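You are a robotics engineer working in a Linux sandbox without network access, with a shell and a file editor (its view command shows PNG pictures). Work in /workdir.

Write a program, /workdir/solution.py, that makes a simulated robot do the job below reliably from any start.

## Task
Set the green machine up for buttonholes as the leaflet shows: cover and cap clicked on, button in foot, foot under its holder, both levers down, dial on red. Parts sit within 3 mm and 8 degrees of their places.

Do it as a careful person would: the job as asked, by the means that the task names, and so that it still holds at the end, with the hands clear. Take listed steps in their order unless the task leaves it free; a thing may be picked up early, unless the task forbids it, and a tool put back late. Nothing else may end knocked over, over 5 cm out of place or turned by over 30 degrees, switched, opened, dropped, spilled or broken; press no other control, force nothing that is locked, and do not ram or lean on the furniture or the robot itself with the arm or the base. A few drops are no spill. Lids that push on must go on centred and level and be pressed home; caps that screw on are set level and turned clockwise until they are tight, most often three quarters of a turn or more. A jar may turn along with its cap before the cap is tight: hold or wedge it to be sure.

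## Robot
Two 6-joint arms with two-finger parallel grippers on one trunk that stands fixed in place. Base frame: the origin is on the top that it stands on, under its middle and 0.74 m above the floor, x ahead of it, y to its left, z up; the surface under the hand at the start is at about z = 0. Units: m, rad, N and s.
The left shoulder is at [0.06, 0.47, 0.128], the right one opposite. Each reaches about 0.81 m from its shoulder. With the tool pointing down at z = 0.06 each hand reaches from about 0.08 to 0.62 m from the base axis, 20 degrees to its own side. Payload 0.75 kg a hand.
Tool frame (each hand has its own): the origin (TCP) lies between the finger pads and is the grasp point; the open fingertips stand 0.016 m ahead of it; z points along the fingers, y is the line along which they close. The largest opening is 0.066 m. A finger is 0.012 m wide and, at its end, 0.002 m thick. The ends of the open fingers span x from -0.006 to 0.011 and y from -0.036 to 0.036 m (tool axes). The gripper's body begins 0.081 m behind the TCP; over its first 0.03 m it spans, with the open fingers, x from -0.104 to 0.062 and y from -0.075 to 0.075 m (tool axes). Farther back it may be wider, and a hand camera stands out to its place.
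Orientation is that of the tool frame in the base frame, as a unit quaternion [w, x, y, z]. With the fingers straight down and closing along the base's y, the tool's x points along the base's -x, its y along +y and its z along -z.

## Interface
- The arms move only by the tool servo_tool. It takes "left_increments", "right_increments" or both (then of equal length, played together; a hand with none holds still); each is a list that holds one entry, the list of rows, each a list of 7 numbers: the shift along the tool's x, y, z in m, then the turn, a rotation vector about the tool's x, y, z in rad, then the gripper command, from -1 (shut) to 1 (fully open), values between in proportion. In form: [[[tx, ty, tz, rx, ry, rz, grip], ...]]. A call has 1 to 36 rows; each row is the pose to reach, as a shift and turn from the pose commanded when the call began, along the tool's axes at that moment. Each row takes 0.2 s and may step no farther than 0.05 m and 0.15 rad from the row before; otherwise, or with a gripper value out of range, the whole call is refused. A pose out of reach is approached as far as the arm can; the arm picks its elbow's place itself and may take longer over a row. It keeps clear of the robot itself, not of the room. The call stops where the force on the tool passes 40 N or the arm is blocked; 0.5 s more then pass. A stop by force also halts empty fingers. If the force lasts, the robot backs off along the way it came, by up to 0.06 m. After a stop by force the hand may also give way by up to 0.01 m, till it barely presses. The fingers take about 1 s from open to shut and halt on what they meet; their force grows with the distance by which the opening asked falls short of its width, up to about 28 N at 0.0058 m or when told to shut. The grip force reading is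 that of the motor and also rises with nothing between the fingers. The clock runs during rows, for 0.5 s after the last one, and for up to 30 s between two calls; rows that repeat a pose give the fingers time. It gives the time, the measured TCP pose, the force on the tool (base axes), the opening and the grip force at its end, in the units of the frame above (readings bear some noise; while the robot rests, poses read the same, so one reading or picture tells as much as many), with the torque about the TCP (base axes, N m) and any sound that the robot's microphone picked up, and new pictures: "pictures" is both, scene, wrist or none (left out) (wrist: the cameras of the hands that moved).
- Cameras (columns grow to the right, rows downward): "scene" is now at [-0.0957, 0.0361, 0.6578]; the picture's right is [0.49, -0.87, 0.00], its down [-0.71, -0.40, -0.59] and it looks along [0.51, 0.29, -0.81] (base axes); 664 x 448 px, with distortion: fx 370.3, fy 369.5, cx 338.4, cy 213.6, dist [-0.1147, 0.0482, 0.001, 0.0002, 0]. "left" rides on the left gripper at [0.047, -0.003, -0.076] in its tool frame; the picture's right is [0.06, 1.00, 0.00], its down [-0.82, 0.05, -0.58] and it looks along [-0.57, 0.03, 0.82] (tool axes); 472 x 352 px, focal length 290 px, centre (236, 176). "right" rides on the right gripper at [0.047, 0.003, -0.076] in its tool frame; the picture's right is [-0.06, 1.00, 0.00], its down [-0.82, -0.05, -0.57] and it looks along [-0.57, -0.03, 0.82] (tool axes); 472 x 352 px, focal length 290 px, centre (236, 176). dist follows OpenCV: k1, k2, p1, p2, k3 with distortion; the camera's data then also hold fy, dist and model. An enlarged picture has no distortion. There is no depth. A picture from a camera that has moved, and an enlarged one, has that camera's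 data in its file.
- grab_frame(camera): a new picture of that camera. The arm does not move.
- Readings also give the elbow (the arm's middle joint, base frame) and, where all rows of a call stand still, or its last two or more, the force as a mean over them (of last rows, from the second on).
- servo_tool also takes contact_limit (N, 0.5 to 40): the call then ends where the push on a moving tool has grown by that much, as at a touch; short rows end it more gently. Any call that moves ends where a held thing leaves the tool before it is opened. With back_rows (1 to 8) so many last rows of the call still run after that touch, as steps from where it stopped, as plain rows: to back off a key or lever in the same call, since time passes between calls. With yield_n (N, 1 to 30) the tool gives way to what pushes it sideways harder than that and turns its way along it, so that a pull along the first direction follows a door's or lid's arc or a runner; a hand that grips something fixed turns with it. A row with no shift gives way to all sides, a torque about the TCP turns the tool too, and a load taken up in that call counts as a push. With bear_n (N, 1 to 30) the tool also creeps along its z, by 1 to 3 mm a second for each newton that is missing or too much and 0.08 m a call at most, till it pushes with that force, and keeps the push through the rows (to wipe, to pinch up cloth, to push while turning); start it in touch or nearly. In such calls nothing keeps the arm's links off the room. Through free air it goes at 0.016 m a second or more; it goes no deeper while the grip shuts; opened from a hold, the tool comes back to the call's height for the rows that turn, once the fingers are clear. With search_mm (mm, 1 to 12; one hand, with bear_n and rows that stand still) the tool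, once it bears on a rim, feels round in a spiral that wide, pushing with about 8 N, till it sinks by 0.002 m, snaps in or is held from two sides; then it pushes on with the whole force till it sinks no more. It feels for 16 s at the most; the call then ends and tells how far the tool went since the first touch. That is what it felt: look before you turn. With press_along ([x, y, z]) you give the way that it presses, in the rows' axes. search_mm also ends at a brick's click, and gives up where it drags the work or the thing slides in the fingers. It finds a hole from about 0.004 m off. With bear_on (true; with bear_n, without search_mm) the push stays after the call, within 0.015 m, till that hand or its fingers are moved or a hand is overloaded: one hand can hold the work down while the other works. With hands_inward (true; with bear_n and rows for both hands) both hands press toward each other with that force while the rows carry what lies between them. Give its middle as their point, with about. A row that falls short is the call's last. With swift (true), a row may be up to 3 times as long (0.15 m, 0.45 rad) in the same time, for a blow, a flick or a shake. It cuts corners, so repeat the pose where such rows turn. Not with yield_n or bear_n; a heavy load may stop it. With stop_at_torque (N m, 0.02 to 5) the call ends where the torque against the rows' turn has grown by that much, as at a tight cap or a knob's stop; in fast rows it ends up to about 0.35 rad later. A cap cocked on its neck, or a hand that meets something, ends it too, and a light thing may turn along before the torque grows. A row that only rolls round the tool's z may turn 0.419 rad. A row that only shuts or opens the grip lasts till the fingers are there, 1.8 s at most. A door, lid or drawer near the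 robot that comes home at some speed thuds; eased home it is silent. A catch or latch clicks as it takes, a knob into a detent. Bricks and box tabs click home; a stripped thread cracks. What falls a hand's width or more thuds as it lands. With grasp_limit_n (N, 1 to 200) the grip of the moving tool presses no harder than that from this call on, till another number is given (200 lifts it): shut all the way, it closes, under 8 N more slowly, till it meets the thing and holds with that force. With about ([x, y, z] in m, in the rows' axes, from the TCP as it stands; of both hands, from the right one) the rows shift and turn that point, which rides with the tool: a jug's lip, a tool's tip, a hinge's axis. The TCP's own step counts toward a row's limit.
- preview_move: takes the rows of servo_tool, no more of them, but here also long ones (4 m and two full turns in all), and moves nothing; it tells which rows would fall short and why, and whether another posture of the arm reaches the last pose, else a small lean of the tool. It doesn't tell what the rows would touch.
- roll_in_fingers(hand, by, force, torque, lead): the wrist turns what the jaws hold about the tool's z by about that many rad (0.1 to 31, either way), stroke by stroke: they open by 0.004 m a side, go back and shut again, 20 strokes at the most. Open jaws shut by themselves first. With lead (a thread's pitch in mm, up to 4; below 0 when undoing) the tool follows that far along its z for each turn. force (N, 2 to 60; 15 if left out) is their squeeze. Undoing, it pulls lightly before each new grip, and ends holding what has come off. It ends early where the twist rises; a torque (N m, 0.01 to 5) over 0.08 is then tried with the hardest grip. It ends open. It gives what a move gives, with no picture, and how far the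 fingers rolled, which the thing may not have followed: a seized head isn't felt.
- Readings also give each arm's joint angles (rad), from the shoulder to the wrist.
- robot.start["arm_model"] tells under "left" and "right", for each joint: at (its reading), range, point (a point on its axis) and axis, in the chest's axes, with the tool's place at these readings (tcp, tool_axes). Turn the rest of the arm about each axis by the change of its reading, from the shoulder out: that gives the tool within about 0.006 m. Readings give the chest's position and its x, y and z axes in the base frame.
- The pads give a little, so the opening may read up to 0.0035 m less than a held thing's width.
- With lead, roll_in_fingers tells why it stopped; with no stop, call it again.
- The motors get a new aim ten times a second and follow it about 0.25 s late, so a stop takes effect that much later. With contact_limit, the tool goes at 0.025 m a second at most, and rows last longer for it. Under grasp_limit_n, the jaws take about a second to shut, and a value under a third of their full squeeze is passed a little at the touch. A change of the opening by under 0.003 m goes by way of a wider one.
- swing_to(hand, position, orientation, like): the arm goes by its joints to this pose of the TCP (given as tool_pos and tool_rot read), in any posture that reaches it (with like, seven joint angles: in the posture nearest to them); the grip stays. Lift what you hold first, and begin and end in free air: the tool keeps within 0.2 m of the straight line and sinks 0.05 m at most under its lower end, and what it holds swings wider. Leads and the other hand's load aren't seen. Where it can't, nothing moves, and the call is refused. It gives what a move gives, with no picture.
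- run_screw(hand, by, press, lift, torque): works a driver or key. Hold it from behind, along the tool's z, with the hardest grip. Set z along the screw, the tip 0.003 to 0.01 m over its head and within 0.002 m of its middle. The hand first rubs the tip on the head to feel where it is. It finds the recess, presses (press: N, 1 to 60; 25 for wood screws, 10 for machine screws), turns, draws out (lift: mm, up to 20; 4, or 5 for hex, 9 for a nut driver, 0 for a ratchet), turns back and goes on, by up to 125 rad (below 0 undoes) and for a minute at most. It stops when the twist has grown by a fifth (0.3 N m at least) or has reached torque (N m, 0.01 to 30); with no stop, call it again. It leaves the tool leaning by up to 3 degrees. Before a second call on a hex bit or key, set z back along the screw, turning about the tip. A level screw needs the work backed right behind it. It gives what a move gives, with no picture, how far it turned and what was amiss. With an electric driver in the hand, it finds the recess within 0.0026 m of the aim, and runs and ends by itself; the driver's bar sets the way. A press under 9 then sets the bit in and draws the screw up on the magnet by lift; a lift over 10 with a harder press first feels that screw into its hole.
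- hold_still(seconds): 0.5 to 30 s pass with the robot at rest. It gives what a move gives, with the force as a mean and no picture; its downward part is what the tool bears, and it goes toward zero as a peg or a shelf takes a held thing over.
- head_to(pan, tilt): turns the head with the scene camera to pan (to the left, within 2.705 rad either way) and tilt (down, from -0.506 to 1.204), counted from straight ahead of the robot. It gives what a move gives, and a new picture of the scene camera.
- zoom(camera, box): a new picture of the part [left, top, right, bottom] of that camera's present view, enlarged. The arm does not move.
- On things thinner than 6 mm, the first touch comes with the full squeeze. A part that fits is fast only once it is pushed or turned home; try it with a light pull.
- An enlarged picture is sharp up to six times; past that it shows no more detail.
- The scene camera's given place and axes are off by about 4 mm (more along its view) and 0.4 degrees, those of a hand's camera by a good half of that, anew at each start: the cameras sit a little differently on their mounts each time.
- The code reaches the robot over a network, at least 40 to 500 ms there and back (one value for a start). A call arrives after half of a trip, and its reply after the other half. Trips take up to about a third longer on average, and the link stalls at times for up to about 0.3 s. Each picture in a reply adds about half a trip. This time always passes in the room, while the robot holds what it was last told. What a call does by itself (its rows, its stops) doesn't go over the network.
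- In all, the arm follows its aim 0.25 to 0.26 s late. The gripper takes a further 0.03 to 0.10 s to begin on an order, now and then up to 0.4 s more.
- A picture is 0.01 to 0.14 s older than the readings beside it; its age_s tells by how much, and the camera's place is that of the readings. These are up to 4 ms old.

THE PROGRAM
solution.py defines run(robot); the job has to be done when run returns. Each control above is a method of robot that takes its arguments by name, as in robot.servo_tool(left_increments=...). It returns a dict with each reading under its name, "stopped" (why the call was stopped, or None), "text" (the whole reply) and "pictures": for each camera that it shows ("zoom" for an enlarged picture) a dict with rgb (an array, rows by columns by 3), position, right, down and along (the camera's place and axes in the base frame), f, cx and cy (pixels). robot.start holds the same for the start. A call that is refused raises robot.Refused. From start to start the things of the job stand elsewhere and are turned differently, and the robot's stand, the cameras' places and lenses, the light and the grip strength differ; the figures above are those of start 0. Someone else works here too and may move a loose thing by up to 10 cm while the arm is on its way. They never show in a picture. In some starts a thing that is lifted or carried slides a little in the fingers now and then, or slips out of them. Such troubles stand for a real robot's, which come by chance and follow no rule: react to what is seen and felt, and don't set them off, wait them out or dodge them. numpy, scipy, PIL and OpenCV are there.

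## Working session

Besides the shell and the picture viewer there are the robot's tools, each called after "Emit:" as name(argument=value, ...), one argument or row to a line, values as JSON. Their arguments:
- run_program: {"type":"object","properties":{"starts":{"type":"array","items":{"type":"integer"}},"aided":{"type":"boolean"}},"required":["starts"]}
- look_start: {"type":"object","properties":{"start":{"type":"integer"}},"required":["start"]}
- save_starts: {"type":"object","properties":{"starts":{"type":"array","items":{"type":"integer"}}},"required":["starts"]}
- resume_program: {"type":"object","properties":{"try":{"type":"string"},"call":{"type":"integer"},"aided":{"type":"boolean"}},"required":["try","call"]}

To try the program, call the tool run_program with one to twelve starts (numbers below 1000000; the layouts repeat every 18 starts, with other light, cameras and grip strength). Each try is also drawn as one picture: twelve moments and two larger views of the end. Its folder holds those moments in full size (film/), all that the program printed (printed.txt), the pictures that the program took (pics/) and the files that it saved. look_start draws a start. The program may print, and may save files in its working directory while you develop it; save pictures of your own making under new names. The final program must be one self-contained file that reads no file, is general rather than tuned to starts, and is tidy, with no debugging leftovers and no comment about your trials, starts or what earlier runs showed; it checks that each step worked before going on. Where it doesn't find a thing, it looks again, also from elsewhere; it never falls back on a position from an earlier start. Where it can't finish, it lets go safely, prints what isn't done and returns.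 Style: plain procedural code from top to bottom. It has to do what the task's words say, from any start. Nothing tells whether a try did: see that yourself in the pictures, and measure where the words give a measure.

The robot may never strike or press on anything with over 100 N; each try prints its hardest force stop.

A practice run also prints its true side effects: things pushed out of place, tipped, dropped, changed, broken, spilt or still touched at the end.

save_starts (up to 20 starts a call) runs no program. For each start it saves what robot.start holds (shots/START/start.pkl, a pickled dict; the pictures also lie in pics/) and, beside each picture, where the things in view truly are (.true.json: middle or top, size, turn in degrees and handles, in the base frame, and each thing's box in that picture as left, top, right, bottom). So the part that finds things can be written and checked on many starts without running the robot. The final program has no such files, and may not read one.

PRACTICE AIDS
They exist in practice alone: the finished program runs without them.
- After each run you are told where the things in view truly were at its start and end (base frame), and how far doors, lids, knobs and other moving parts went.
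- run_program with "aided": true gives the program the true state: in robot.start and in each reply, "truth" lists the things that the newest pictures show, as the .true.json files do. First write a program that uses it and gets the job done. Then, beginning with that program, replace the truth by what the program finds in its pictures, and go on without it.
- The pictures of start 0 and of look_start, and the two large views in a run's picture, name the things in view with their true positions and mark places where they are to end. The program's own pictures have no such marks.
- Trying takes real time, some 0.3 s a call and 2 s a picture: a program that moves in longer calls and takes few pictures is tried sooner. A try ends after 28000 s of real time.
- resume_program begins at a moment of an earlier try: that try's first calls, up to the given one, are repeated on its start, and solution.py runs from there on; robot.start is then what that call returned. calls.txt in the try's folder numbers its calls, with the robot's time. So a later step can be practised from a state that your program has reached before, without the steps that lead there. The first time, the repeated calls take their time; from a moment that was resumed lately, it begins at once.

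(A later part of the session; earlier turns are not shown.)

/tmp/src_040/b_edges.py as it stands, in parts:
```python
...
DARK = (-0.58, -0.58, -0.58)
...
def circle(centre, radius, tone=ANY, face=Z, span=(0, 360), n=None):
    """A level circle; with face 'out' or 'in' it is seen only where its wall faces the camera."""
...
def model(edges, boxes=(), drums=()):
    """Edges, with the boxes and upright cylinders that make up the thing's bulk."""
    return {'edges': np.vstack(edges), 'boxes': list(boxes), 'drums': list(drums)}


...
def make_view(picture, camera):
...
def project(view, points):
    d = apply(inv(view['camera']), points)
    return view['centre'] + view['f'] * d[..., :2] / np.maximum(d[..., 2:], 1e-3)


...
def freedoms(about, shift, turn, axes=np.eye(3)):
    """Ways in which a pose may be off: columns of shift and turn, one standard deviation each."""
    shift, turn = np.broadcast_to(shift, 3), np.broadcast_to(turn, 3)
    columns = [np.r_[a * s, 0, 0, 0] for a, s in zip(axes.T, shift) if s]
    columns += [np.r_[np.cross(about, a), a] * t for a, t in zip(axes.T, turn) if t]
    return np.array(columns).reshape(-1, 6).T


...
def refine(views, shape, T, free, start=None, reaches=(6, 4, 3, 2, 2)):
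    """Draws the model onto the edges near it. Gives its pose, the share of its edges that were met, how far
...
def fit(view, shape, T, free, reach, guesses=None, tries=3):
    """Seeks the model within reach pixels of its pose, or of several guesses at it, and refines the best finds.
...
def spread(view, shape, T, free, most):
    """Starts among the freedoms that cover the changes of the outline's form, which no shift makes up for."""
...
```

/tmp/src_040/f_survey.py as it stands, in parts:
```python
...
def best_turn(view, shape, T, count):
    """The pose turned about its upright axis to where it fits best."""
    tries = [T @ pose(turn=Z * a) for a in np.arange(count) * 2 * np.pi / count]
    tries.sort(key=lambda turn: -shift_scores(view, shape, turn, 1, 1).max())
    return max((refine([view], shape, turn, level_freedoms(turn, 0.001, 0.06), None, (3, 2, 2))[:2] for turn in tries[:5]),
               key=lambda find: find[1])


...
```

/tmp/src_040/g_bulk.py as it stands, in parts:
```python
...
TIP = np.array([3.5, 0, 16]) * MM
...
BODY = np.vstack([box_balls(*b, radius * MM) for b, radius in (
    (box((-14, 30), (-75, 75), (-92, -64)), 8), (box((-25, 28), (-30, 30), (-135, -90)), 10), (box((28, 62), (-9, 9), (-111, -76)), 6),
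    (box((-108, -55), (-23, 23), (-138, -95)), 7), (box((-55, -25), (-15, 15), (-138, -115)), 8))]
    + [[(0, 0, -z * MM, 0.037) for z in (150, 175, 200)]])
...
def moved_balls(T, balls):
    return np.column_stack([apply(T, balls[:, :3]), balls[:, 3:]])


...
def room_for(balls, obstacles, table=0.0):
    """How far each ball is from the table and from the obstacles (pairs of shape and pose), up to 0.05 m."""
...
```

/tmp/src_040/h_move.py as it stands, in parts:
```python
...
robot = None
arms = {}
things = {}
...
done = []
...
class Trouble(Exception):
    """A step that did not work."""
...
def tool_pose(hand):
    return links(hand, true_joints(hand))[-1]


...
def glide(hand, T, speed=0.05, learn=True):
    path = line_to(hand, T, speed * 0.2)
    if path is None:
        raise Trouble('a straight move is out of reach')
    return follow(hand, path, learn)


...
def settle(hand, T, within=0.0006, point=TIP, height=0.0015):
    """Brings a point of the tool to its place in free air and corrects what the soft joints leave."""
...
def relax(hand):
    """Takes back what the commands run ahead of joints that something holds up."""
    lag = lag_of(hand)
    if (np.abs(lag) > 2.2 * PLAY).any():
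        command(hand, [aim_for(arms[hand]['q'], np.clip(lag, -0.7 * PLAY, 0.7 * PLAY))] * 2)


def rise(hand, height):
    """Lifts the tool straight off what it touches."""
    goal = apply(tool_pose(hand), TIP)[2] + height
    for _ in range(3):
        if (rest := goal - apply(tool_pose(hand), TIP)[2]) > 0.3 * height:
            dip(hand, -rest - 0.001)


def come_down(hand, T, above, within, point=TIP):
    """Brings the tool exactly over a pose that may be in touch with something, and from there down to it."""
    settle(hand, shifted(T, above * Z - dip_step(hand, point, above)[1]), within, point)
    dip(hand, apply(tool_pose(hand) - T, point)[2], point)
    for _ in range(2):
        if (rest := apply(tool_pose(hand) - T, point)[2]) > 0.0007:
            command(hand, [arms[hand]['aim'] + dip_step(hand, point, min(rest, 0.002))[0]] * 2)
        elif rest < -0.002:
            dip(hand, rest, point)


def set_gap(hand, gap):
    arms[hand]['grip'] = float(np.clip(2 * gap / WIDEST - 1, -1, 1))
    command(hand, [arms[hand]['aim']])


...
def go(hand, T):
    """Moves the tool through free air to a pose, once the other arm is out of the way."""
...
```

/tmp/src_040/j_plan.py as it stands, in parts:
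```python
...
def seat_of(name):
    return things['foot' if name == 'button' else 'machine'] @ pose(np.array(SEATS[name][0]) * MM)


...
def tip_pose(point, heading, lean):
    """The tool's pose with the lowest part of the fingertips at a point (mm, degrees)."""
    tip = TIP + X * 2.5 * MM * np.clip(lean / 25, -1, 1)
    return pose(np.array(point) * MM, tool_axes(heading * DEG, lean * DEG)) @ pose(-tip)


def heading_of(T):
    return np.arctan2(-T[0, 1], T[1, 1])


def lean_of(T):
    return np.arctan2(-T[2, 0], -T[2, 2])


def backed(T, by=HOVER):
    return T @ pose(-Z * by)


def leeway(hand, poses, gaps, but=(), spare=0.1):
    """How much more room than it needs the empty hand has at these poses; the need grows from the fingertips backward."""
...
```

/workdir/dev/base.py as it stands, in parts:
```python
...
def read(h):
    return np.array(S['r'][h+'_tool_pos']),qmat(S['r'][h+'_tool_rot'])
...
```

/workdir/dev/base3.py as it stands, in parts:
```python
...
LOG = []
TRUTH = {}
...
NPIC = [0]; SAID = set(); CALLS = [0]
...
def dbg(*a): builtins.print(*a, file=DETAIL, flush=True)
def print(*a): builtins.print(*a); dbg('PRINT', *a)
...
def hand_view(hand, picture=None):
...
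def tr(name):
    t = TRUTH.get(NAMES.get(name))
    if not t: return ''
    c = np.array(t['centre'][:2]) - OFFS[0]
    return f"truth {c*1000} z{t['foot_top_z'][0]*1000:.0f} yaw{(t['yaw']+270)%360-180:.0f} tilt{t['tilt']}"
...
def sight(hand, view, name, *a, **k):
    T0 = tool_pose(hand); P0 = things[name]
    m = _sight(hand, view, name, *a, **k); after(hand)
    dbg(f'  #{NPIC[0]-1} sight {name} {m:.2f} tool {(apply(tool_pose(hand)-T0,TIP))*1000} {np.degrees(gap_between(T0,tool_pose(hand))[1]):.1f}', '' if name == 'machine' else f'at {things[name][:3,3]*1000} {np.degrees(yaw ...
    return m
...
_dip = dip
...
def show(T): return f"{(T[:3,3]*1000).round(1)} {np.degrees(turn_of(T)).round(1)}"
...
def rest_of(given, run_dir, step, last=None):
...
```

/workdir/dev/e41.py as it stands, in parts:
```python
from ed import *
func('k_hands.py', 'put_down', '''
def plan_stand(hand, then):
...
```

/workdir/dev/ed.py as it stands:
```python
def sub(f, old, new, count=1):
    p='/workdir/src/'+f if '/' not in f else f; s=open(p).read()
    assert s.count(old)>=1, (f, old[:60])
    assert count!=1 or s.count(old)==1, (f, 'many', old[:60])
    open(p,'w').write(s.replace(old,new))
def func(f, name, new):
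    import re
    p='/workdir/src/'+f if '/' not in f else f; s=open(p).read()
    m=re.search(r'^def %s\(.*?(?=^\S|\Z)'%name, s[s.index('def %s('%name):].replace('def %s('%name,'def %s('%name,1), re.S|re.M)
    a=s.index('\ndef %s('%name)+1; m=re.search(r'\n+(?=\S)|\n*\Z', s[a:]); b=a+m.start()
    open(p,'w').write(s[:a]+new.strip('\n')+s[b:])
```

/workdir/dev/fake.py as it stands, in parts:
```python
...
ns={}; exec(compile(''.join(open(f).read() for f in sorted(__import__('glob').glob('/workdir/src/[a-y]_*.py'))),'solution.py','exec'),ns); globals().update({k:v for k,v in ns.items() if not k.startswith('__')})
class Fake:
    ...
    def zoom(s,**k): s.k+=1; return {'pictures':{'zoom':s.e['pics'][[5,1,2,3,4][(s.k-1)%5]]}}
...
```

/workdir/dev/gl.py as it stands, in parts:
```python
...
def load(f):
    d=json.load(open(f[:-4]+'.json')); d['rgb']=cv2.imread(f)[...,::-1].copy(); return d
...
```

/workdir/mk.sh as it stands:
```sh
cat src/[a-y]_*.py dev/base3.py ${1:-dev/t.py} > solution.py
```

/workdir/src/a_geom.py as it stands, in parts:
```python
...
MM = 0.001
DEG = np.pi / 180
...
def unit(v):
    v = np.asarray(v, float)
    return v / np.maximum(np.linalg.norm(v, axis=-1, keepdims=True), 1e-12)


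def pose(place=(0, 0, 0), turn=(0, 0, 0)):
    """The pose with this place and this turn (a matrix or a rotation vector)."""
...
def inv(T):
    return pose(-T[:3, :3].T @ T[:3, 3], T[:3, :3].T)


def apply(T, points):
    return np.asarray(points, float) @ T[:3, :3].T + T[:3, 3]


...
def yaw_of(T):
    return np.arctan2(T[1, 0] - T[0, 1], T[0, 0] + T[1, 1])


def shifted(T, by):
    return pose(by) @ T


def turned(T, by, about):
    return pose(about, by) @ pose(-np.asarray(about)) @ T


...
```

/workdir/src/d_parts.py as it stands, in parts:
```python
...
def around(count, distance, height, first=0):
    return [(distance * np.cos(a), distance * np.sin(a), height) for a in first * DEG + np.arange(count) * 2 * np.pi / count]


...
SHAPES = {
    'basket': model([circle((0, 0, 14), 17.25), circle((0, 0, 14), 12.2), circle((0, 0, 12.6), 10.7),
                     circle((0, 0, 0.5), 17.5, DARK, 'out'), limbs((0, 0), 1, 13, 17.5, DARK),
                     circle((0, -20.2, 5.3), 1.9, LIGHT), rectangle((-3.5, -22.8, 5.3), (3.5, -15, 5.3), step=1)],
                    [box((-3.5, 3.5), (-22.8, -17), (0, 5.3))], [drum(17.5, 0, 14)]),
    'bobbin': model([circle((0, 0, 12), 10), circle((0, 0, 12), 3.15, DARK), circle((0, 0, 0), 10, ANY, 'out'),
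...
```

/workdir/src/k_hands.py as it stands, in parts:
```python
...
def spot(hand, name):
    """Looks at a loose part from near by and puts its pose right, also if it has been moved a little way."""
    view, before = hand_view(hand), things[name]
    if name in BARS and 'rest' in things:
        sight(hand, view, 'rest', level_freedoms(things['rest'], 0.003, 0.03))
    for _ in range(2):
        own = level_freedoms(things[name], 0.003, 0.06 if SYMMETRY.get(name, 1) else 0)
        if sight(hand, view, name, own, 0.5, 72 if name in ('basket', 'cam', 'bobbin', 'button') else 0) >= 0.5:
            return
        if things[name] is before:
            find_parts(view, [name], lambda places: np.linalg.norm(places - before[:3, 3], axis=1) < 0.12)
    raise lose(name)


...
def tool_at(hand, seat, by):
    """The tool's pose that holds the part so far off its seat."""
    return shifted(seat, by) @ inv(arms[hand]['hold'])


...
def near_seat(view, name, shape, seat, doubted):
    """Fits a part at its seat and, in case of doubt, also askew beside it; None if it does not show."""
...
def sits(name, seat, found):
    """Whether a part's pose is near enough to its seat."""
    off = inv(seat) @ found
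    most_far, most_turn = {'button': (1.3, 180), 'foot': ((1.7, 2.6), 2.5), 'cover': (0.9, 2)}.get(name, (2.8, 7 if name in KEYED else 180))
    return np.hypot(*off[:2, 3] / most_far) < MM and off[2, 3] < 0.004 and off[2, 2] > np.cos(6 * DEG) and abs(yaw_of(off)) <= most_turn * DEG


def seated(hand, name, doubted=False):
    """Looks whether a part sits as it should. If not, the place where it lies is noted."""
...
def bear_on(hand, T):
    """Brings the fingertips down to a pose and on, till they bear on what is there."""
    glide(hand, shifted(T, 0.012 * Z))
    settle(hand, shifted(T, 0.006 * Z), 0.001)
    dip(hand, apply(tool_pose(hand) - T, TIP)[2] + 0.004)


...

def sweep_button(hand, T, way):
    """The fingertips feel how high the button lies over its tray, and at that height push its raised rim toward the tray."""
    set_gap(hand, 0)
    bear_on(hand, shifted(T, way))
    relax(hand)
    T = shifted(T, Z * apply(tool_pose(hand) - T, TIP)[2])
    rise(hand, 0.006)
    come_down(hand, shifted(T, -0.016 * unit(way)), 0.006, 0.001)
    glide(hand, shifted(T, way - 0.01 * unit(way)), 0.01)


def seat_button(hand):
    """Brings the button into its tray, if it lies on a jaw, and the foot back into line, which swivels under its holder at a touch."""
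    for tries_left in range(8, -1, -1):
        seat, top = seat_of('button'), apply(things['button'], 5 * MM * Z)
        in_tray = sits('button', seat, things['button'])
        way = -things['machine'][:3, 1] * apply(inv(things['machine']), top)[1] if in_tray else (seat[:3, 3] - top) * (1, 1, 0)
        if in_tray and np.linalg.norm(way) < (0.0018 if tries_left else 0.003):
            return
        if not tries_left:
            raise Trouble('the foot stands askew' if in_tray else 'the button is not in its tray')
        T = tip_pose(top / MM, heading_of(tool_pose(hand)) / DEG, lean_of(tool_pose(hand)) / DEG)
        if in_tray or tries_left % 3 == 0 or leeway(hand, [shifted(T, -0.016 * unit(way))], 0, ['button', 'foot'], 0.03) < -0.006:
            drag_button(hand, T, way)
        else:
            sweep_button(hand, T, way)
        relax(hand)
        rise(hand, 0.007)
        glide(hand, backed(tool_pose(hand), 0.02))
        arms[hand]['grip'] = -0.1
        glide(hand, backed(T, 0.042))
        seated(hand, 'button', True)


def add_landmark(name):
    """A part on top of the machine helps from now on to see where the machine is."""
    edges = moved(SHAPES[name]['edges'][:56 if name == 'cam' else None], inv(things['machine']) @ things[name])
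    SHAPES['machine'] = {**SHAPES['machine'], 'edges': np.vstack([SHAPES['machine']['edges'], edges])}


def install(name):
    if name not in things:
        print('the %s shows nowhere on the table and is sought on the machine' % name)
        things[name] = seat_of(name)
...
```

View /workdir/pics/m.png

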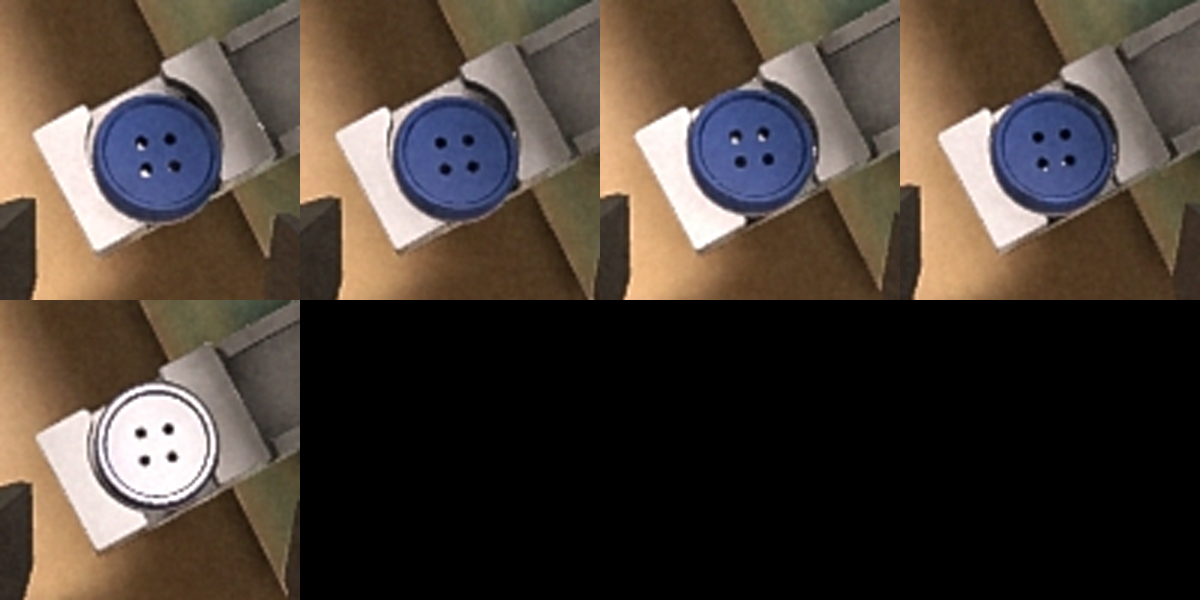

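```bash
cd /workdir/dev; cat > e42.py <<'E'
from ed import *
sub('h_move.py', 'def come_down(hand, T, above, within, point=TIP):', 'def come_down(hand, T, above, within, point=TIP, tries=2):')
sub('h_move.py', '''    for _ in range(2):
        if (rest := apply(tool_pose(hand) - T, point)[2]) > 0.0007:''', '''    for _ in range(tries):
        if (rest := apply(tool_pose(hand) - T, point)[2]) > 0.0007:''')
func('k_hands.py', 'sweep_button', '''
def sweep_button(hand, T, way):
    """The fingertips feel how high the button lies over its tray, and at that height push its raised rim toward the tray."""
    set_gap(hand, 0)
    bear_on(hand, shifted(T, way))
    T = shifted(T, Z * (apply(tool_pose(hand) - T, TIP)[2] - 0.0008))
    rise(hand, 0.006)
    come_down(hand, shifted(T, -0.016 * unit(way)), 0.006, 0.0015, tries=6)
    glide(hand, shifted(T, way - 0.009 * unit(way)), 0.01)


def button_slope(hand):
    """The way downhill on the button, as long as the sine of its tilt. This shows only from aslant."""
    shape, top = SHAPES['button'], apply(things['button'], 5 * MM * Z) / MM
    poses = [backed(tip_pose(top + Z * up, heading, -55), 0.025) for up in (0, 25, 50) for heading in (80, 88)]
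    go(hand, max(poses, key=lambda T: min(leeway(hand, [T], 0.03, ['button']), 0)))
    view = hand_view(hand)
    sight(hand, view, 'foot', starts=120)
    found = near_seat(view, 'button', shape, things['button'], False)
    if found is None:
        return np.zeros(3)
    free = freedoms(apply(found, 4 * MM * Z), 0.002, (0.2, 0.2, 0.05))
    return refine([view], shape, found, free, None, (3, 3, 2, 2, 2))[0][:3, 2] * (1, 1, 0)
''')
func('k_hands.py', 'seat_button', '''
def seat_button(hand):
    """Brings the button into its tray, if it lies on a jaw, and the foot back into line, which swivels under its holder at a touch."""
    heading, lean = heading_of(tool_pose(hand)) / DEG, lean_of(tool_pose(hand)) / DEG

    def on_top():
        return tip_pose(apply(things['button'], 5 * MM * Z) / MM, heading, lean)

    for tries_left in range(10, -1, -1):
        seat, top = seat_of('button'), apply(things['button'], 5 * MM * Z)
        in_tray = sits('button', seat, things['button'])
        way = -things['machine'][:3, 1] * apply(inv(things['machine']), top)[1] if in_tray else (seat[:3, 3] - top) * (1, 1, 0)
        if in_tray and np.linalg.norm(way) < (0.0018 if tries_left else 0.003):
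            if tries_left < 2 or np.linalg.norm(slope := button_slope(hand)) < np.sin(7 * DEG):
                return
            in_tray, way = False, 0.002 * unit(slope)
            go(hand, backed(on_top(), 0.042))
            seated(hand, 'button', True)
        if not tries_left:
            raise Trouble('the foot stands askew' if in_tray else 'the button is not in its tray')
        T = on_top()
        if in_tray or tries_left % 3 == 0 or leeway(hand, [shifted(T, -0.016 * unit(way))], 0, ['button', 'foot'], 0.03) < -0.006:
            drag_button(hand, T, way)
        else:
            sweep_button(hand, T, way)
        relax(hand)
        rise(hand, 0.007)
        glide(hand, backed(tool_pose(hand), 0.02))
        arms[hand]['grip'] = -0.1
        glide(hand, backed(T, 0.042))
        seated(hand, 'button', True)
''')
open('base3.py','a').write('''
_bs = button_slope
def button_slope(hand):
    METS.clear(); r = _bs(hand); dbg(f'  #{NPIC[0]-1} SLOPE {np.degrees(r)} mets {METS} {tr("button")}'); return r
_sw = sweep_button
def sweep_button(hand, T, way): dbg('  sweep', way * 1000); _sw(hand, T, way); dbg('   ended', apply(tool_pose(hand) - T, TIP) * 1000)
_dg = drag_button
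def drag_button(hand, T, way): dbg('  drag', way * 1000); _dg(hand, T, way)
_ps = plan_stand
def plan_stand(hand, then):
    r = _ps(hand, then); dbg('  stand', show(r[0]), 'as held' if r[1] is arms[hand]['hold'] else 'AS IT HANGS', round(lean_of(inv(r[1])) / DEG)); return r
''')
E
python e42.py; cd ..; sh mk.sh; cat > /tmp/lw.py <<'E'
import glob,pickle,numpy as np
exec(''.join(open(f).read() for f in sorted(glob.glob('/workdir/src/[a-y]_*.py'))))
for d in sorted(glob.glob('/workdir/runs/03[45]_start*')):
    es=[e for e in pickle.load(open(d+'/log.pkl','rb')) if e['kind']=='step' and e['name']=='button']
    if not es: continue
    e=es[0]; things.clear(); arms.update(e['arms']); things.update(e['things']); done[:]=e['done']
    for a in arms.values(): a.setdefault('nearer',0)
    top=apply(seat_of('button'),5*MM*Z)/MM
    print(d[-11:], [round(1000*leeway('left',[backed(tip_pose(top+Z*up,h,-55),0.025)],0.03,['button'])) for up in (0,25,50) for h in (80,88)],end=';')
E
python /tmp/lw.py
```

```text
034_start25 [5, -3, 11, 4, 21, 16];034_start30 [4, -3, 11, 4, 21, 16];034_start31 [4, -3, 11, 4, 21, 16];034_start32 [5, -2, 12, 5, 21, 17];034_start33 [5, -3, 11, 4, 21, 16];034_start36 [5, -3, 12, 5, 21, 16];034_start37 [4, -3, 11, 4, 21, 16];034_start40 [5, -3, 11, 4, 21, 16];034_start47 [5, -3, 12, 5, 21, 16];/034_start7 [4, -3, 11, 4, 21, 16];035_start28 [5, -3, 11, 4, 21, 16];035_start38 [5, -3, 12, 5, 21, 16];035_start39 [-8, -3, 5, 4, 17, 16];035_start40 [5, -3, 11, 4, 21, 16];035_start41 [5, -3, 12, 5, 21, 16];035_start42 [-4, -3, 9, 4, 21, 16];035_start43 [5, -3, 11, 4, 21, 16];035_start44 [5, -2, 12, 5, 21, 17];035_start45 [-11, -3, 2, 4, 14, 16];035_start46 [5, -3, 12, 5, 21, 16];035_start48 [5, -2, 12, 5, 21, 16];035_start49 [4, -3, 11, 4, 21, 16];
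```

Emit:
resume_program(
  try="035_start48",
  call=599,
  aided=true,
)

```text
start 48: the program ran to its end; ended at 1624 s after 101 calls; force stops 0; side effects: none; picture: runs/042_start48/film.png
truly, at the start (base frame, m): black bobbin basket middle [0.41, 0.481, 0.007], turned 64.0 degrees; plastic bobbin middle [0.224, 0.252, 0.006], turned -32.0 degrees; yellow buttonhole cam middle [0.214, 0.422, 0.008], turned -78.0 degrees; long spool spindle middle [0.139, 0.201, 0.047], turned -45.0 degrees; red felt washer middle [0.382, 0.296, 0.016], turned -86.0 degrees; silk reel middle [0.442, 0.288, 0.027], turned 84.0 degrees; grey sliding foot middle [0.196, 0.314, 0.005], turned 83.0 degrees; coat button middle [0.386, 0.234, 0.017], turned -86.0 degrees; smoked well cover middle [0.133, 0.195, 0.006], turned -54.0 degrees; reel cap middle [0.216, 0.126, 0.008], turned 101.0 degrees; green pattern dial middle [0.285, -0.162, 0.156], turned to -60.0 degrees (shut -60.0, open 60.0); small parts rest middle [0.382, 0.296, 0.01], turned -86.0 degrees; buttonhole leaflet middle [0.571, 0.312, 0.133], turned -90.0 degrees; red trip lever middle [0.383, 0.057, 0.132], slid to 0.0 (shut 0.0, open 0.036)
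truly, at the end (base frame, m): yellow buttonhole cam middle [0.349, -0.064, 0.245], turned -90.0 degrees; long spool spindle middle [0.351, -0.159, 0.269], turned 176.0 degrees; silk reel middle [0.352, -0.159, 0.277], turned -65.0 degrees; grey sliding foot middle [0.377, 0.034, 0.076], turned -90.0 degrees; coat button middle [0.427, 0.032, 0.077], turned 151.0 degrees; smoked well cover middle [0.304, 0.032, 0.075], turned -90.0 degrees; reel cap middle [0.351, -0.159, 0.312], turned 121.0 degrees; green pattern dial middle [0.285, -0.162, 0.156], turned to -60.0 degrees (shut -60.0, open 60.0); small parts rest middle [0.382, 0.296, 0.01], turned -86.0 degrees; buttonhole leaflet middle [0.571, 0.312, 0.133], turned -90.0 degrees
truly, parts that move: green pattern dial turns from -60 (shut) to 60 (open) degrees: -60 at the start, -60 to -60 on the way, -60 at the end; red trip lever slides from 0 (shut) to 36 (open) mm: 0 at the start, 0 to 0 on the way, 0 at the end; cream lifter lever turns from 0 (shut) to 55 (open) degrees: 55 at the start, 54.1 to 55 on the way, 54.8 at the end; spare machine foot holder slides from 0 (shut) to 9 (open) mm: 9 at the start, 8.9 to 9 on the way, 9 at the end
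the button does not seem to sit right
```

```bash
cd /workdir; grep -v "sight machine\|sight foot" runs/042_start48/detail.txt | cut -c1-200 | tail -22
```

```text
  #2 feel 0.63 gap 18.6 d [-1.5  0.1  1.5] [ 0.7 -0.7 -0.8] at [384.  232.7  37.8] yaw95 tilt0.9 truth [384.8 230.5] z40 yaw4 tilt0
  took button ('left', True) lean -35
  #3 feel 0.70 gap 18.4 d [ 1.2 -0.  -1.9] [-0.7  0.6  0.9] at [429.8  43.1 108.6] yaw-27 tilt1.0 truth [429.8  39.5] z110 yaw-117 tilt2
  #4 feel 0.73 gap 18.4 d [-0.1 -0.   0.1] [ 0.2 -0.  -0.3] at [427.5  30.4  87.3] yaw-25 tilt0.4 truth [427.8  29.5] z86 yaw-115 tilt1
  over [ 0.5  0.2 12.4] tilt 0.4
  down [-0.3  1.4  6.8] tilt 0.8
  #5 feel 0.75 gap 18.4 d [ 0.   0.  -0.1] [ 0.  0. -0.] at [427.1  31.6  83.4] yaw-24 tilt0.6 truth [427.8  30.5] z82 yaw-115 tilt1
  #6 feel 0.73 gap 18.4 d [-0.  -0.   0.1] [-0.1  0.   0.2] at [427.3  31.   84.4] yaw-25 tilt0.5 truth [427.8  29.5] z82 yaw-116 tilt1
  release [4.8 2.5 8.5] tilt 0.3
  #7 seat button mets [0.68, 0.76, 0.66] [ 1.6  2.3 -0.3] [ -0.1   0.  -90.7] seat [427.1  31.2  75.3] truth [430.8  31.5] z74 yaw-116 tilt15
PRINT the button does not seem to sit right
  #8 seat button mets [0.77, 0.76, 0.68, 0.79] [-2.1  1.4 -0.3] [-0.1 -0.1 -0.1] seat [427.3  31.   75.3] truth [430.8  31.5] z74 yaw-116 tilt15
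  drag [-2.1 -1.3 -0. ]
  #9 seat button mets [0.74, 0.77, 0.7, 0.84] [-1.8  1.1 -2. ] [ 6.1  4.9 -0.2] seat [427.7  29.7  75.3] truth [429.8  30.5] z74 yaw-117 tilt13
  drag [-1.1 -0.9 -0. ]
  #10 seat button mets [0.71, 0.8, 0.7, 0.81] [-1.4  0.6 -0.2] [-0.  -0.1 -0.3] seat [427.8  27.7  75.3] truth [429.8  27.5] z74 yaw-118 tilt13
  drag [-1.2 -1.  -0. ]
  #11 seat button mets [0.71, 0.75, 0.68, 0.78] [-2.4 -0.9 -0.4] [ 0.  -0.1  0.2] seat [427.8  30.   75.3] truth [428.8  31.5] z74 yaw-115 tilt13
  sweep [-0.3 -2.5 -0. ]
   ended [-0.3  5.8  1. ]
  #12 seat button mets [0.69, 0.79, 0.67, 0.65] [-0.   0.6  0.1] [ -0.2  -0.1 175.7] seat [427.8  30.1  75.3] truth [428.8  28.5] z75 yaw-119 tilt0
  #13 SLOPE [0.9 5.  0. ] mets [0.83, 0.71] truth [428.8  28.5] z75 yaw-119 tilt0
```

```bash
cd /workdir; cat > dev/t.py <<'E'
_lay = lay
def lay(hand, seat, release, within):
    _lay(hand, seat, release, within)
    settle(hand, shifted(tool_at(hand, seat, Z * (release - 0.001)), np.array(OFFSET) * MM), 0.0004, arms[hand]['hold'][:3, 3], 0.002)
_sb = seat_button
_bs2 = button_slope
def button_slope(hand):
    r = _bs2(hand)
    v = {'camera': tool_pose(hand) @ arms[hand]['mount'], 'f': 290, 'centre': np.array([235.5, 175.5])}
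    u, w = project(v, things['button'][:3, 3])
    box = [int(np.clip(u - 59, 0, 354)), int(np.clip(w - 44, 0, 264))]; box += [box[0] + 118, box[1] + 88]
    p = robot.zoom(camera=hand, box=box)['pictures']['zoom']
    LOG.append(dict(kind='zoom', pic=p, box=box, camera=v['camera'], things=dict(things), truth=dict(TRUTH)))
    return r
def seat_button(hand):
    T = tool_pose(hand)
    button_slope(hand)
    go(hand, T); seated(hand, 'button', True)
    _sb(hand)
def run(given): rest_of(given, '035_start48', 'button', 'button')
OFFSET=(2.0,4.5,0)
E
cd dev; cat > e43.py <<'E'
from ed import *
sub('k_hands.py', '''        T = on_top()
        if in_tray or tries_left % 3 == 0 or leeway(hand, [shifted(T, -0.016 * unit(way))], 0, ['button', 'foot'], 0.03) < -0.006:
            drag_button(hand, T, way)
        else:
            sweep_button(hand, T, way)
''', '''        room, T = max(((min(leeway(hand, [shifted(T, -0.016 * unit(way))], 0, ['button', 'foot'], 0.03), -0.003), T)
                       for T in map(on_top, (0, 5, 10, -5))), key=lambda find: find[0])
        if in_tray or tries_left % 4 == 0 or room < -0.007:
            drag_button(hand, T := on_top(), way)
        else:
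            sweep_button(hand, T, way)
''')
sub('k_hands.py', '''    def on_top():
        return tip_pose(apply(things['button'], 5 * MM * Z) / MM, heading, lean)''', '''    def on_top(turn=0):
        return tip_pose(apply(things['button'], 5 * MM * Z) / MM, heading + turn, lean)''')
E
python e43.py; cd ..; sh mk.sh
```

```text
(no output)
```

Emit:
resume_program(
  try="035_start48",
  call=599,
  aided=true,
)

```text
start 48: the program ran to its end; ended at 1611 s after 93 calls; force stops 0; side effects: none; picture: runs/043_start48/film.png
truly, at the start (base frame, m): black bobbin basket middle [0.41, 0.481, 0.007], turned 64.0 degrees; plastic bobbin middle [0.224, 0.252, 0.006], turned -32.0 degrees; yellow buttonhole cam middle [0.214, 0.422, 0.008], turned -78.0 degrees; long spool spindle middle [0.139, 0.201, 0.047], turned -45.0 degrees; red felt washer middle [0.382, 0.296, 0.016], turned -86.0 degrees; silk reel middle [0.442, 0.288, 0.027], turned 84.0 degrees; grey sliding foot middle [0.196, 0.314, 0.005], turned 83.0 degrees; coat button middle [0.386, 0.234, 0.017], turned -86.0 degrees; smoked well cover middle [0.133, 0.195, 0.006], turned -54.0 degrees; reel cap middle [0.216, 0.126, 0.008], turned 101.0 degrees; green pattern dial middle [0.285, -0.162, 0.156], turned to -60.0 degrees (shut -60.0, open 60.0); small parts rest middle [0.382, 0.296, 0.01], turned -86.0 degrees; buttonhole leaflet middle [0.571, 0.312, 0.133], turned -90.0 degrees; red trip lever middle [0.383, 0.057, 0.132], slid to 0.0 (shut 0.0, open 0.036)
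truly, at the end (base frame, m): yellow buttonhole cam middle [0.349, -0.064, 0.245], turned -90.0 degrees; long spool spindle middle [0.351, -0.159, 0.269], turned 176.0 degrees; silk reel middle [0.352, -0.159, 0.277], turned -65.0 degrees; grey sliding foot middle [0.377, 0.034, 0.077], turned -90.0 degrees; coat button middle [0.426, 0.03, 0.078], turned 153.0 degrees; smoked well cover middle [0.304, 0.032, 0.075], turned -90.0 degrees; reel cap middle [0.351, -0.159, 0.312], turned 121.0 degrees; green pattern dial middle [0.285, -0.162, 0.156], turned to -60.0 degrees (shut -60.0, open 60.0); small parts rest middle [0.382, 0.296, 0.01], turned -86.0 degrees; buttonhole leaflet middle [0.571, 0.312, 0.133], turned -90.0 degrees
truly, parts that move: green pattern dial turns from -60 (shut) to 60 (open) degrees: -60 at the start, -60 to -60 on the way, -60 at the end; red trip lever slides from 0 (shut) to 36 (open) mm: 0 at the start, 0 to 0 on the way, 0 at the end; cream lifter lever turns from 0 (shut) to 55 (open) degrees: 55 at the start, 54.9 to 55 on the way, 54.9 at the end; spare machine foot holder slides from 0 (shut) to 9 (open) mm: 9 at the start, 9 to 9 on the way, 9 at the end
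the button does not seem to sit right
```

```bash
cd /workdir; grep -v "sight machine\|sight foot\|feel" runs/043_start48/detail.txt | cut -c1-200 | tail -14
```

```text
  over [-0.2 -0.3 13.3] tilt 0.1
  down [-1.6  0.1  9.1] tilt 0.6
  release [2.  4.8 6.9] tilt 0.2
  #7 seat button mets [0.67, 0.74, 0.67] [-0.9  3.  -0.3] [  -0.    -0.2 -175.2] seat [427.2  31.2  75.3] truth [428.8  33.5] z74 yaw-114 tilt13
PRINT the button does not seem to sit right
  #8 seat button mets [0.71, 0.76, 0.64, 0.75] [ 0.6 -2.7 -0.4] [ 0.1  0.  -0.1] seat [427.3  31.2  75.3] truth [428.8  33.5] z74 yaw-114 tilt13
  #9 SLOPE [-3.9  2.8  0. ] mets [0.84, 0.66] truth [428.8  33.5] z74 yaw-114 tilt13
  #10 seat button mets [0.73, 0.78, 0.67, 0.82] [ 0.4 -2.8 -2.4] [-5.9  4.5 -0.7] seat [427.3  31.2  75.3] truth [428.8  33.5] z74 yaw-114 tilt13
  sweep [-0.1 -2.4 -0. ]
   ended [1.1 6.3 4.6]
  #11 seat button mets [0.74, 0.79, 0.65, 0.66] [0.2 0.7 0. ] [-0.   0.1 -1. ] seat [427.3  31.1  75.3] truth [426.8  29.5] z75 yaw-116 tilt0
  drag [ 0.  -1.8 -0. ]
  #12 seat button mets [0.68, 0.74, 0.6, 0.61] [-0.2  1.2  0.1] [-0.   0.1 -5. ] seat [427.5  29.3  75.3] truth [427.8  26.5] z75 yaw-117 tilt0
  #13 SLOPE [-2.1  5.1  0. ] mets [0.83, 0.68] truth [427.8  26.5] z75 yaw-117 tilt0
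```

```bash
cd /workdir; cat > dev/tz.py <<'E'
import glob,pickle,sys,numpy as np
exec(''.join(open(f).read() for f in sorted(glob.glob('/workdir/src/[a-y]_*.py'))))
L=pickle.load(open('/workdir/runs/043_start48/log.pkl','rb'))
zs=[e for e in L if e['kind']=='zoom']
for z in zs: print(z['box'],{k:v for k,v in z['pic'].items() if k!='rgb'},z['pic']['rgb'].shape)
cv2.imwrite('/workdir/pics/m.png',np.hstack([z['pic']['rgb'] for z in zs])[...,::-1])
E
python dev/tz.py
```

```text
[178, 58, 296, 146] {'position': array([0.447 , 0.1069, 0.1902]), 'right': array([-0.9841,  0.1623,  0.0725]), 'down': array([ 0.1246,  0.9206, -0.3701]), 'along': array([-0.1268, -0.3551, -0.9262]), 'f': 1159.8, 'cx': 232.0, 'cy': 472.0, 'age_s': 0.022} (352, 472, 3)
[178, 55, 296, 143] {'position': array([0.4461, 0.1038, 0.1894]), 'right': array([-0.985 ,  0.1587,  0.0678]), 'down': array([ 0.1231,  0.9215, -0.3684]), 'along': array([-0.121 , -0.3545, -0.9272]), 'f': 1159.8, 'cx': 232.0, 'cy': 484.0, 'age_s': 0.028} (352, 472, 3)
```

View /workdir/pics/m.png

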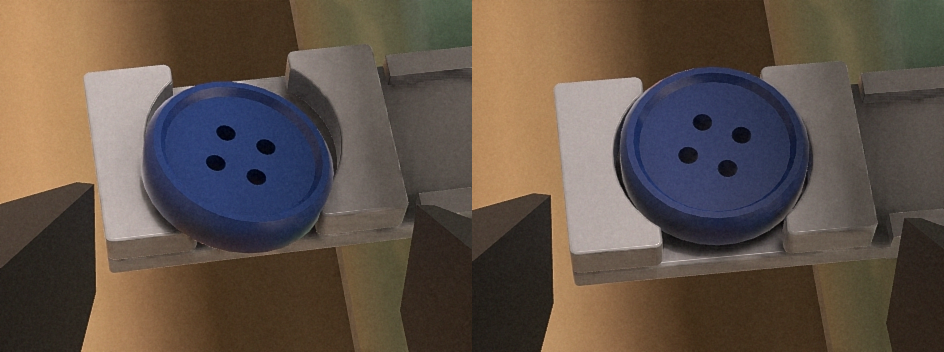

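```bash
cd /workdir; cat > dev/tz.py <<'E'
import glob,pickle,sys,numpy as np
exec(''.join(open(f).read() for f in sorted(glob.glob('/workdir/src/[a-y]_*.py'))))
np.set_printoptions(suppress=True,precision=1,linewidth=200)
L=pickle.load(open('/workdir/runs/043_start48/log.pkl','rb'))
zs=[e for e in L if e['kind']=='zoom']
def face(r1,r2,z2,rh=0.95,d=3.1):
    e=[circle(c,rh,DARK,n=12) for c in around(4,d,z2,45)]
    if r1: e.append(circle((0,0,5),r1,n=48))
    if r2: e.append(circle((0,0,z2),r2,n=48))
    return model(e)
ims=[]
for z in zs[::-1]:
    v=make_view(z['pic'],z['camera']); B=z['things']['button']; B=pose(B[:3,3],Z*yaw_of(B))
    F,m=fit(v,SHAPES['button'],B,freedoms(B[:3,3],(0.002,0.002,0.001),(0,0,0.04)),40)[:2]
    F,m=max((F,m),best_turn(v,SHAPES['button'],F,72),key=lambda f:f[1])
    H=face(0,0,4)
    F,m=fit(v,H,F,freedoms(apply(F,0.004*Z),0.002,(0.15,0.15,0.1)),14)[:2]
    print('holes only',round(m,2),np.degrees(F[:2,2]))
    for r1,r2,z2 in ((8.6,0,4),(8.4,0,4),(8.8,0,4),(9,0,4),(0,7.6,4),(0,7.8,4),(0,8,4),(8.6,7.7,4),(8.8,7.8,4),(8.8,7.8,4.3)):
        sh=face(r1,r2,z2); free=freedoms(apply(F,0.004*Z),0.002,(0.15,0.15,0.05))
        G,m=fit(v,sh,F,free,6,spread(v,sh,F,free,40),6)[:2]
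        print('  ',r1,r2,z2,round(m,2),np.degrees(G[:2,2]))
    g=np.mgrid[-12:12:0.06,-12:12:0.06].transpose(1,2,0); P=project(v,apply(G,np.dstack([g,np.full(g.shape[:2],4.5)])*MM)).astype(np.float32)
    ims.append(np.clip(cv2.remap(v['rgb'],P[...,0],P[...,1],cv2.INTER_CUBIC)*2.0,0,255).astype(np.uint8))
cv2.imwrite('/workdir/pics/m.png',np.hstack(ims)[...,::-1])
E
python dev/tz.py
```

```text
holes only 0.88 [1.1 1.9]
   8.6 0 4 0.8 [ 0.1 -0.7]
   8.4 0 4 0.85 [ 0.3 -0.5]
   8.8 0 4 0.61 [0.5 2.6]
   9 0 4 0.71 [1.4 2.2]
   0 7.6 4 0.66 [1.  2.8]
   0 7.8 4 0.89 [0.6 0.5]
   0 8 4 0.85 [ 0.2 -0.1]
   8.6 7.7 4 0.64 [1.5 3.1]
   8.8 7.8 4 0.68 [0.6 0.5]
   8.8 7.8 4.3 0.61 [1.5 2.2]
holes only 0.86 [-9.  -4.7]
   8.6 0 4 0.69 [-9.5 -4.7]
   8.4 0 4 0.76 [-10.4  -6.7]
   8.8 0 4 0.68 [-10.6  -7.4]
   9 0 4 0.63 [-10.   -5.4]
   0 7.6 4 0.63 [-9.7 -3.6]
   0 7.8 4 0.81 [-10.   -5.8]
   0 8 4 0.8 [-10.   -5.7]
   8.6 7.7 4 0.6 [-9.6 -4.1]
   8.8 7.8 4 0.66 [-10.   -5.7]
   8.8 7.8 4.3 0.58 [-9.7 -4.8]
```

View /workdir/pics/m.png

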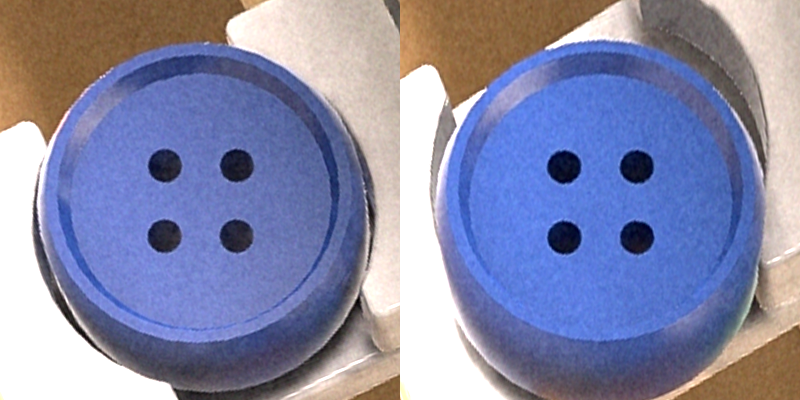

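```bash
cd /workdir; cat runs/040_start50/pics/028_scene.json runs/040_start50/pics/029_zoom.json | tr -d '\n ' | cut -c1-700; echo; cd dev; cat > e44.py <<'E'
from ed import *
func('i_look.py', 'enlarged', '''
def enlarged(wide, place, f=1150, camera='scene'):
    """The part of a camera's present view round a place, enlarged."""
    size = np.array(wide['rgb'].shape[1::-1])
    part = np.round(size * wide['f'] / f)
    low = np.clip(project(wide, place) - part / 2, 0, size - part).astype(int)
    picture = robot.zoom(camera=camera, box=[*low.tolist(), *(low + part).astype(int).tolist()])['pictures']['zoom']
    return make_view(picture, wide['camera'])
''')
func('k_hands.py', 'button_slope', '''
def face_of(view, T):
    """The button's pose by the holes and the ring on its face, in a sharp view, and how well they fit."""
    face = model([circle((0, 0, 4), 7.85, n=48)] + [circle(c, 0.95, DARK, n=12) for c in around(4, 3.1, 4, 45)])
    free = freedoms(apply(T, 4 * MM * Z), 0.002, (0.15, 0.15, 0.1))
    T = fit(view, face, T, free, 40, [(T @ pose(turn=Z * a * DEG), np.zeros(6)) for a in range(0, 90, 10)], 6)[0]
    return fit(view, face, T, free, 6, spread(view, face, T, free, 40), 6)[:2]


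def button_slope(hand):
    """The way downhill on the button, as long as the sine of its tilt. This shows only from aslant."""
    top = apply(things['button'], 5 * MM * Z)
    poses = [backed(tip_pose(top / MM + Z * up, heading, -55), 0.025) for up in (0, 25, 50) for heading in (80, 88)]
    go(hand, max(poses, key=lambda T: min(leeway(hand, [T], 0.03, ['button']), 0)))
    view = hand_view(hand)
    sight(hand, view, 'foot', starts=120)
    found, met = face_of(enlarged(view, top, camera=hand), things['button'])
    return found[:3, 2] * (1, 1, 0) * (met > 0.55)
''')
E
python e44.py; cat > tz.py <<'E'
import glob,pickle,sys,numpy as np
exec(''.join(open(f).read() for f in sorted(glob.glob('/workdir/src/[a-y]_*.py'))))
np.set_printoptions(suppress=True,precision=1,linewidth=200)
L=pickle.load(open('/workdir/runs/043_start48/log.pkl','rb')); rng=np.random.default_rng(0)
for z in [e for e in L if e['kind']=='zoom']:
  for blur,noise,gain in ((0,0,1),(1.2,4,1),(2,5,0.7),(2.5,8,1.3)):
    out=[]
    for k in range(3):
        rgb=z['pic']['rgb'].astype(np.float32)
        if blur: rgb=cv2.GaussianBlur(rgb,(0,0),blur)
        rgb=np.clip(rgb*gain+rng.normal(0,noise+1e-6,rgb.shape),0,255).astype(np.uint8)
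        v=make_view({**z['pic'],'rgb':rgb},z['camera']); B=z['things']['button']; B=pose(B[:3,3]+rng.normal(0,0.001,3),Z*rng.uniform(0,6))
        G,m=face_of(v,B); out.append(f'{m:.2f} {np.degrees(G[:2,2])}')
    print(blur,noise,gain,out)
E
time python tz.py
```

```text
{"position":[-0.0954,0.0311,0.6552],"right":[0.4339,-0.901,0.0],"down":[-0.7475,-0.36,-0.5582],"along":[0.5029,0.2422,-0.8297],"f":388.5,"cx":338.4,"cy":213.6,"fy":387.7,"dist":[-0.1147,0.0482,0.001,0.0002,0],"model":"radial","age_s":0.112}{"position":[-0.0954,0.0311,0.6552],"right":[0.4339,-0.901,0.0],"down":[-0.7475,-0.36,-0.5582],"along":[0.5029,0.2422,-0.8297],"f":1104.0,"cx":279.7,"cy":-81.0,"age_s":0.104}

0 0 1 ['0.84 [-10.  -6.]', '0.83 [-9.9 -5.9]', '0.81 [-9.9 -5.6]']
1.2 4 1 ['0.73 [-10.2  -5.5]', '0.79 [-10.1  -6. ]', '0.80 [-10.1  -5.7]']
2 5 0.7 ['0.70 [-9.9 -6.2]', '0.66 [-8.7 -5.1]', '0.69 [-10.6  -5.6]']
2.5 8 1.3 ['0.58 [-9.8 -6.7]', '0.56 [-9.1 -2.7]', '0.56 [-10.1  -5. ]']
0 0 1 ['0.89 [0.4 0.2]', '0.89 [0.4 0.2]', '0.89 [0.4 0.2]']
1.2 4 1 ['0.85 [0.7 0.5]', '0.87 [0.7 0.3]', '0.86 [1.  0.3]']
2 5 0.7 ['0.73 [0.1 0.1]', '0.74 [1.1 0.6]', '0.73 [2.5 0.4]']
2.5 8 1.3 ['0.68 [ 1.6 -0.3]', '0.68 [0.5 0.8]', '0.66 [ 0.8 -1.5]']
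real	0m14.837s
user	0m14.753s
sys	0m0.272s
```

```bash
cd /workdir; cat dev/fake.py | cut -c1-200 | head -80
```

```text
# dry run with a kinematic stand-in robot, to catch plain errors
import pickle,sys,numpy as np,time
ns={}; exec(compile(''.join(open(f).read() for f in sorted(__import__('glob').glob('/workdir/src/[a-y]_*.py'))),'solution.py','exec'),ns); globals().update({k:v for k,v in ns.items() if not k.startswi
class Fake:
    class Refused(Exception): pass
    def __init__(s,n):
        s.start=pickle.load(open(f'/workdir/shots/{n}/start.pkl','rb')); s.r=dict(s.start); s.e=pickle.load(open(f'/workdir/runs/009_start{n}/log.pkl','rb'))[0]; s.k=0; s.rows=0
        s.T={h:links(h,np.delete(s.r[h+'_joint angles'],2)*MIRROR[h])[-1] for h in OTHER}
    def head_to(s,**k): s.k=0; return {**s.r,'pictures':{'scene':s.e['pics'][0]}}
    def zoom(s,**k): s.k+=1; return {'pictures':{'zoom':s.e['pics'][[5,1,2,3,4][(s.k-1)%5]]}}
    def grab_frame(s,camera): return s.r
    def servo_tool(s,**k):
        for h in OTHER:
            if h+'_increments' in k:
                rows=k[h+'_increments'][0]; assert 1<=len(rows)<=36; P=np.eye(4); s.rows+=len(rows)+2.5
                for r in rows:
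                    Q=pose(r[:3],r[3:6]); d,a=gap_between(P,Q); assert d<=.05 and a<=.15,(d,a); P=Q
                s.T[h]=s.T[h]@P; q=joints_for(h,s.T[h]); s.r[h+'_joint angles']=np.insert(q*MIRROR[h],2,0); s.r[h+'_tool_pos']=s.T[h][:3,3]; s.r[h+'_tool_rot']=np.roll(Rotation.from_matrix(s.T[h][:3,:
        return s.r
W=[0]
CL=set(); ns['clicked']=lambda s:(min(a['gap'] for a in ns['arms'].values())<.01 and CL.add(len(ns['done']))) or len(ns['done']) in CL; ns['sight']=lambda *a,**k:1.0; ns['feel']=lambda *a:1.0; ns['sea
_pp=ns['plan_pick']
def pp(*a):
    p=_pp(*a)
    if p: W[0]=p['width']
    return p
ns['plan_pick']=pp
ns['read_control']=lambda h,n: 1.0 if np.allclose(ns['things'][n],ns['things']['machine']@ns['control_pose'](n,1)) else 0.0
f=Fake(int(sys.argv[1])); t=time.time(); run(f); print('cpu',time.time()-t,'robot s',f.rows*.2)
```

```bash
cd /workdir; grep -n "^CL=" dev/fake.py | cut -c190-600; python - <<'E'
s=open('/workdir/dev/fake.py').read()
s=s.replace("f=Fake(int(sys.argv[1]))","""ns['face_of']=lambda v,T:(T,1.0)
if len(sys.argv)>2:
    import inspect
    TURNED=set(); _ps=ns['plan_stand']; _dip=ns['dip']
    def feel(hand,view,lost=False):
        arm=ns['arms'][hand]
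        if inspect.stack()[1].function=='put_down' and arm['load'] not in TURNED:
            TURNED.add(arm['load']); a=lean_of(inv(arm['hold'])); arm['hold']=arm['gripped']=turned(arm['hold'],Y*float(sys.argv[2])*DEG,TIP-0.003*Z); print('turned',arm['load'],round(a/DEG),'->',round(lean_of(inv(arm['hold']))/DEG))
        return 1.0
    def ps(hand,then):
        t=time.time(); r=_ps(hand,then); print('  stand',r[0][:2,3].round(2),r[1] is ns['arms'][hand]['hold'],round(lean_of(inv(r[1]))/DEG),round(time.time()-t,1)); return r
    def dip(hand,d,*a):
        r=_dip(hand,d,*a)
        if inspect.stack()[1].function=='put_down': print('  down: body room',round(1000*room_for(moved_balls(ns['tool_pose'](hand),BODY),[]).min()))
        return r
    ns.update(feel=feel,plan_stand=ps,dip=dip)
f=Fake(int(sys.argv[1]))""")
open('/workdir/dev/fake.py','w').write(s)
E
cd /tmp/f; (python /workdir/dev/fake.py 3 25 > a.txt 2>&1 &  python /workdir/dev/fake.py 8 -25 > b.txt 2>&1; wait); cat a.txt; echo; cat b.txt
```

```text
a:1.0; ns['seated']=lambda *a:True
  stand [0.31 0.21] True -12 0.2
turned basket -12 -> 13
  down: body room 50
  stand [0.25 0.39] True -12 0.1
turned spindle -12 -> 13
  down: body room 50
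  stand [ 0.19 -0.03] True -12 2.7
turned felt -12 -> 13
  down: body room 50
  stand [ 0.19 -0.03] True -12 2.3
turned reel -12 -> 13
  down: body room 50
  stand [0.22 0.21] True -12 0.1
turned foot -12 -> 13
  down: body room 50
cpu 107.73593330383301 robot s 747.9000000000001

  stand [0.22 0.21] True -12 0.3
turned cam -12 -> -37
  down: body room 25
  stand [ 0.19 -0.03] True -12 2.5
turned spindle -12 -> -37
  stand [ 0.19 -0.03] True -37 2.3
  down: body room 35
  stand [ 0.19 -0.03] True -12 2.6
turned felt -12 -> -37
  stand [ 0.16 -0.03] True -37 2.7
  down: body room 21
  stand [ 0.19 -0.03] True -12 2.2
turned reel -12 -> -37
  stand [ 0.19 -0.03] True -37 2.2
  down: body room 50
  stand [ 0.19 -0.03] True -12 1.6
turned cap -12 -> -37
  stand [ 0.19 -0.03] True -37 1.9
  down: body room 29
  stand [0.22 0.21] True -12 0.1
turned foot -12 -> -37
  down: body room 22
cpu 126.55607533454895 robot s 829.0
```

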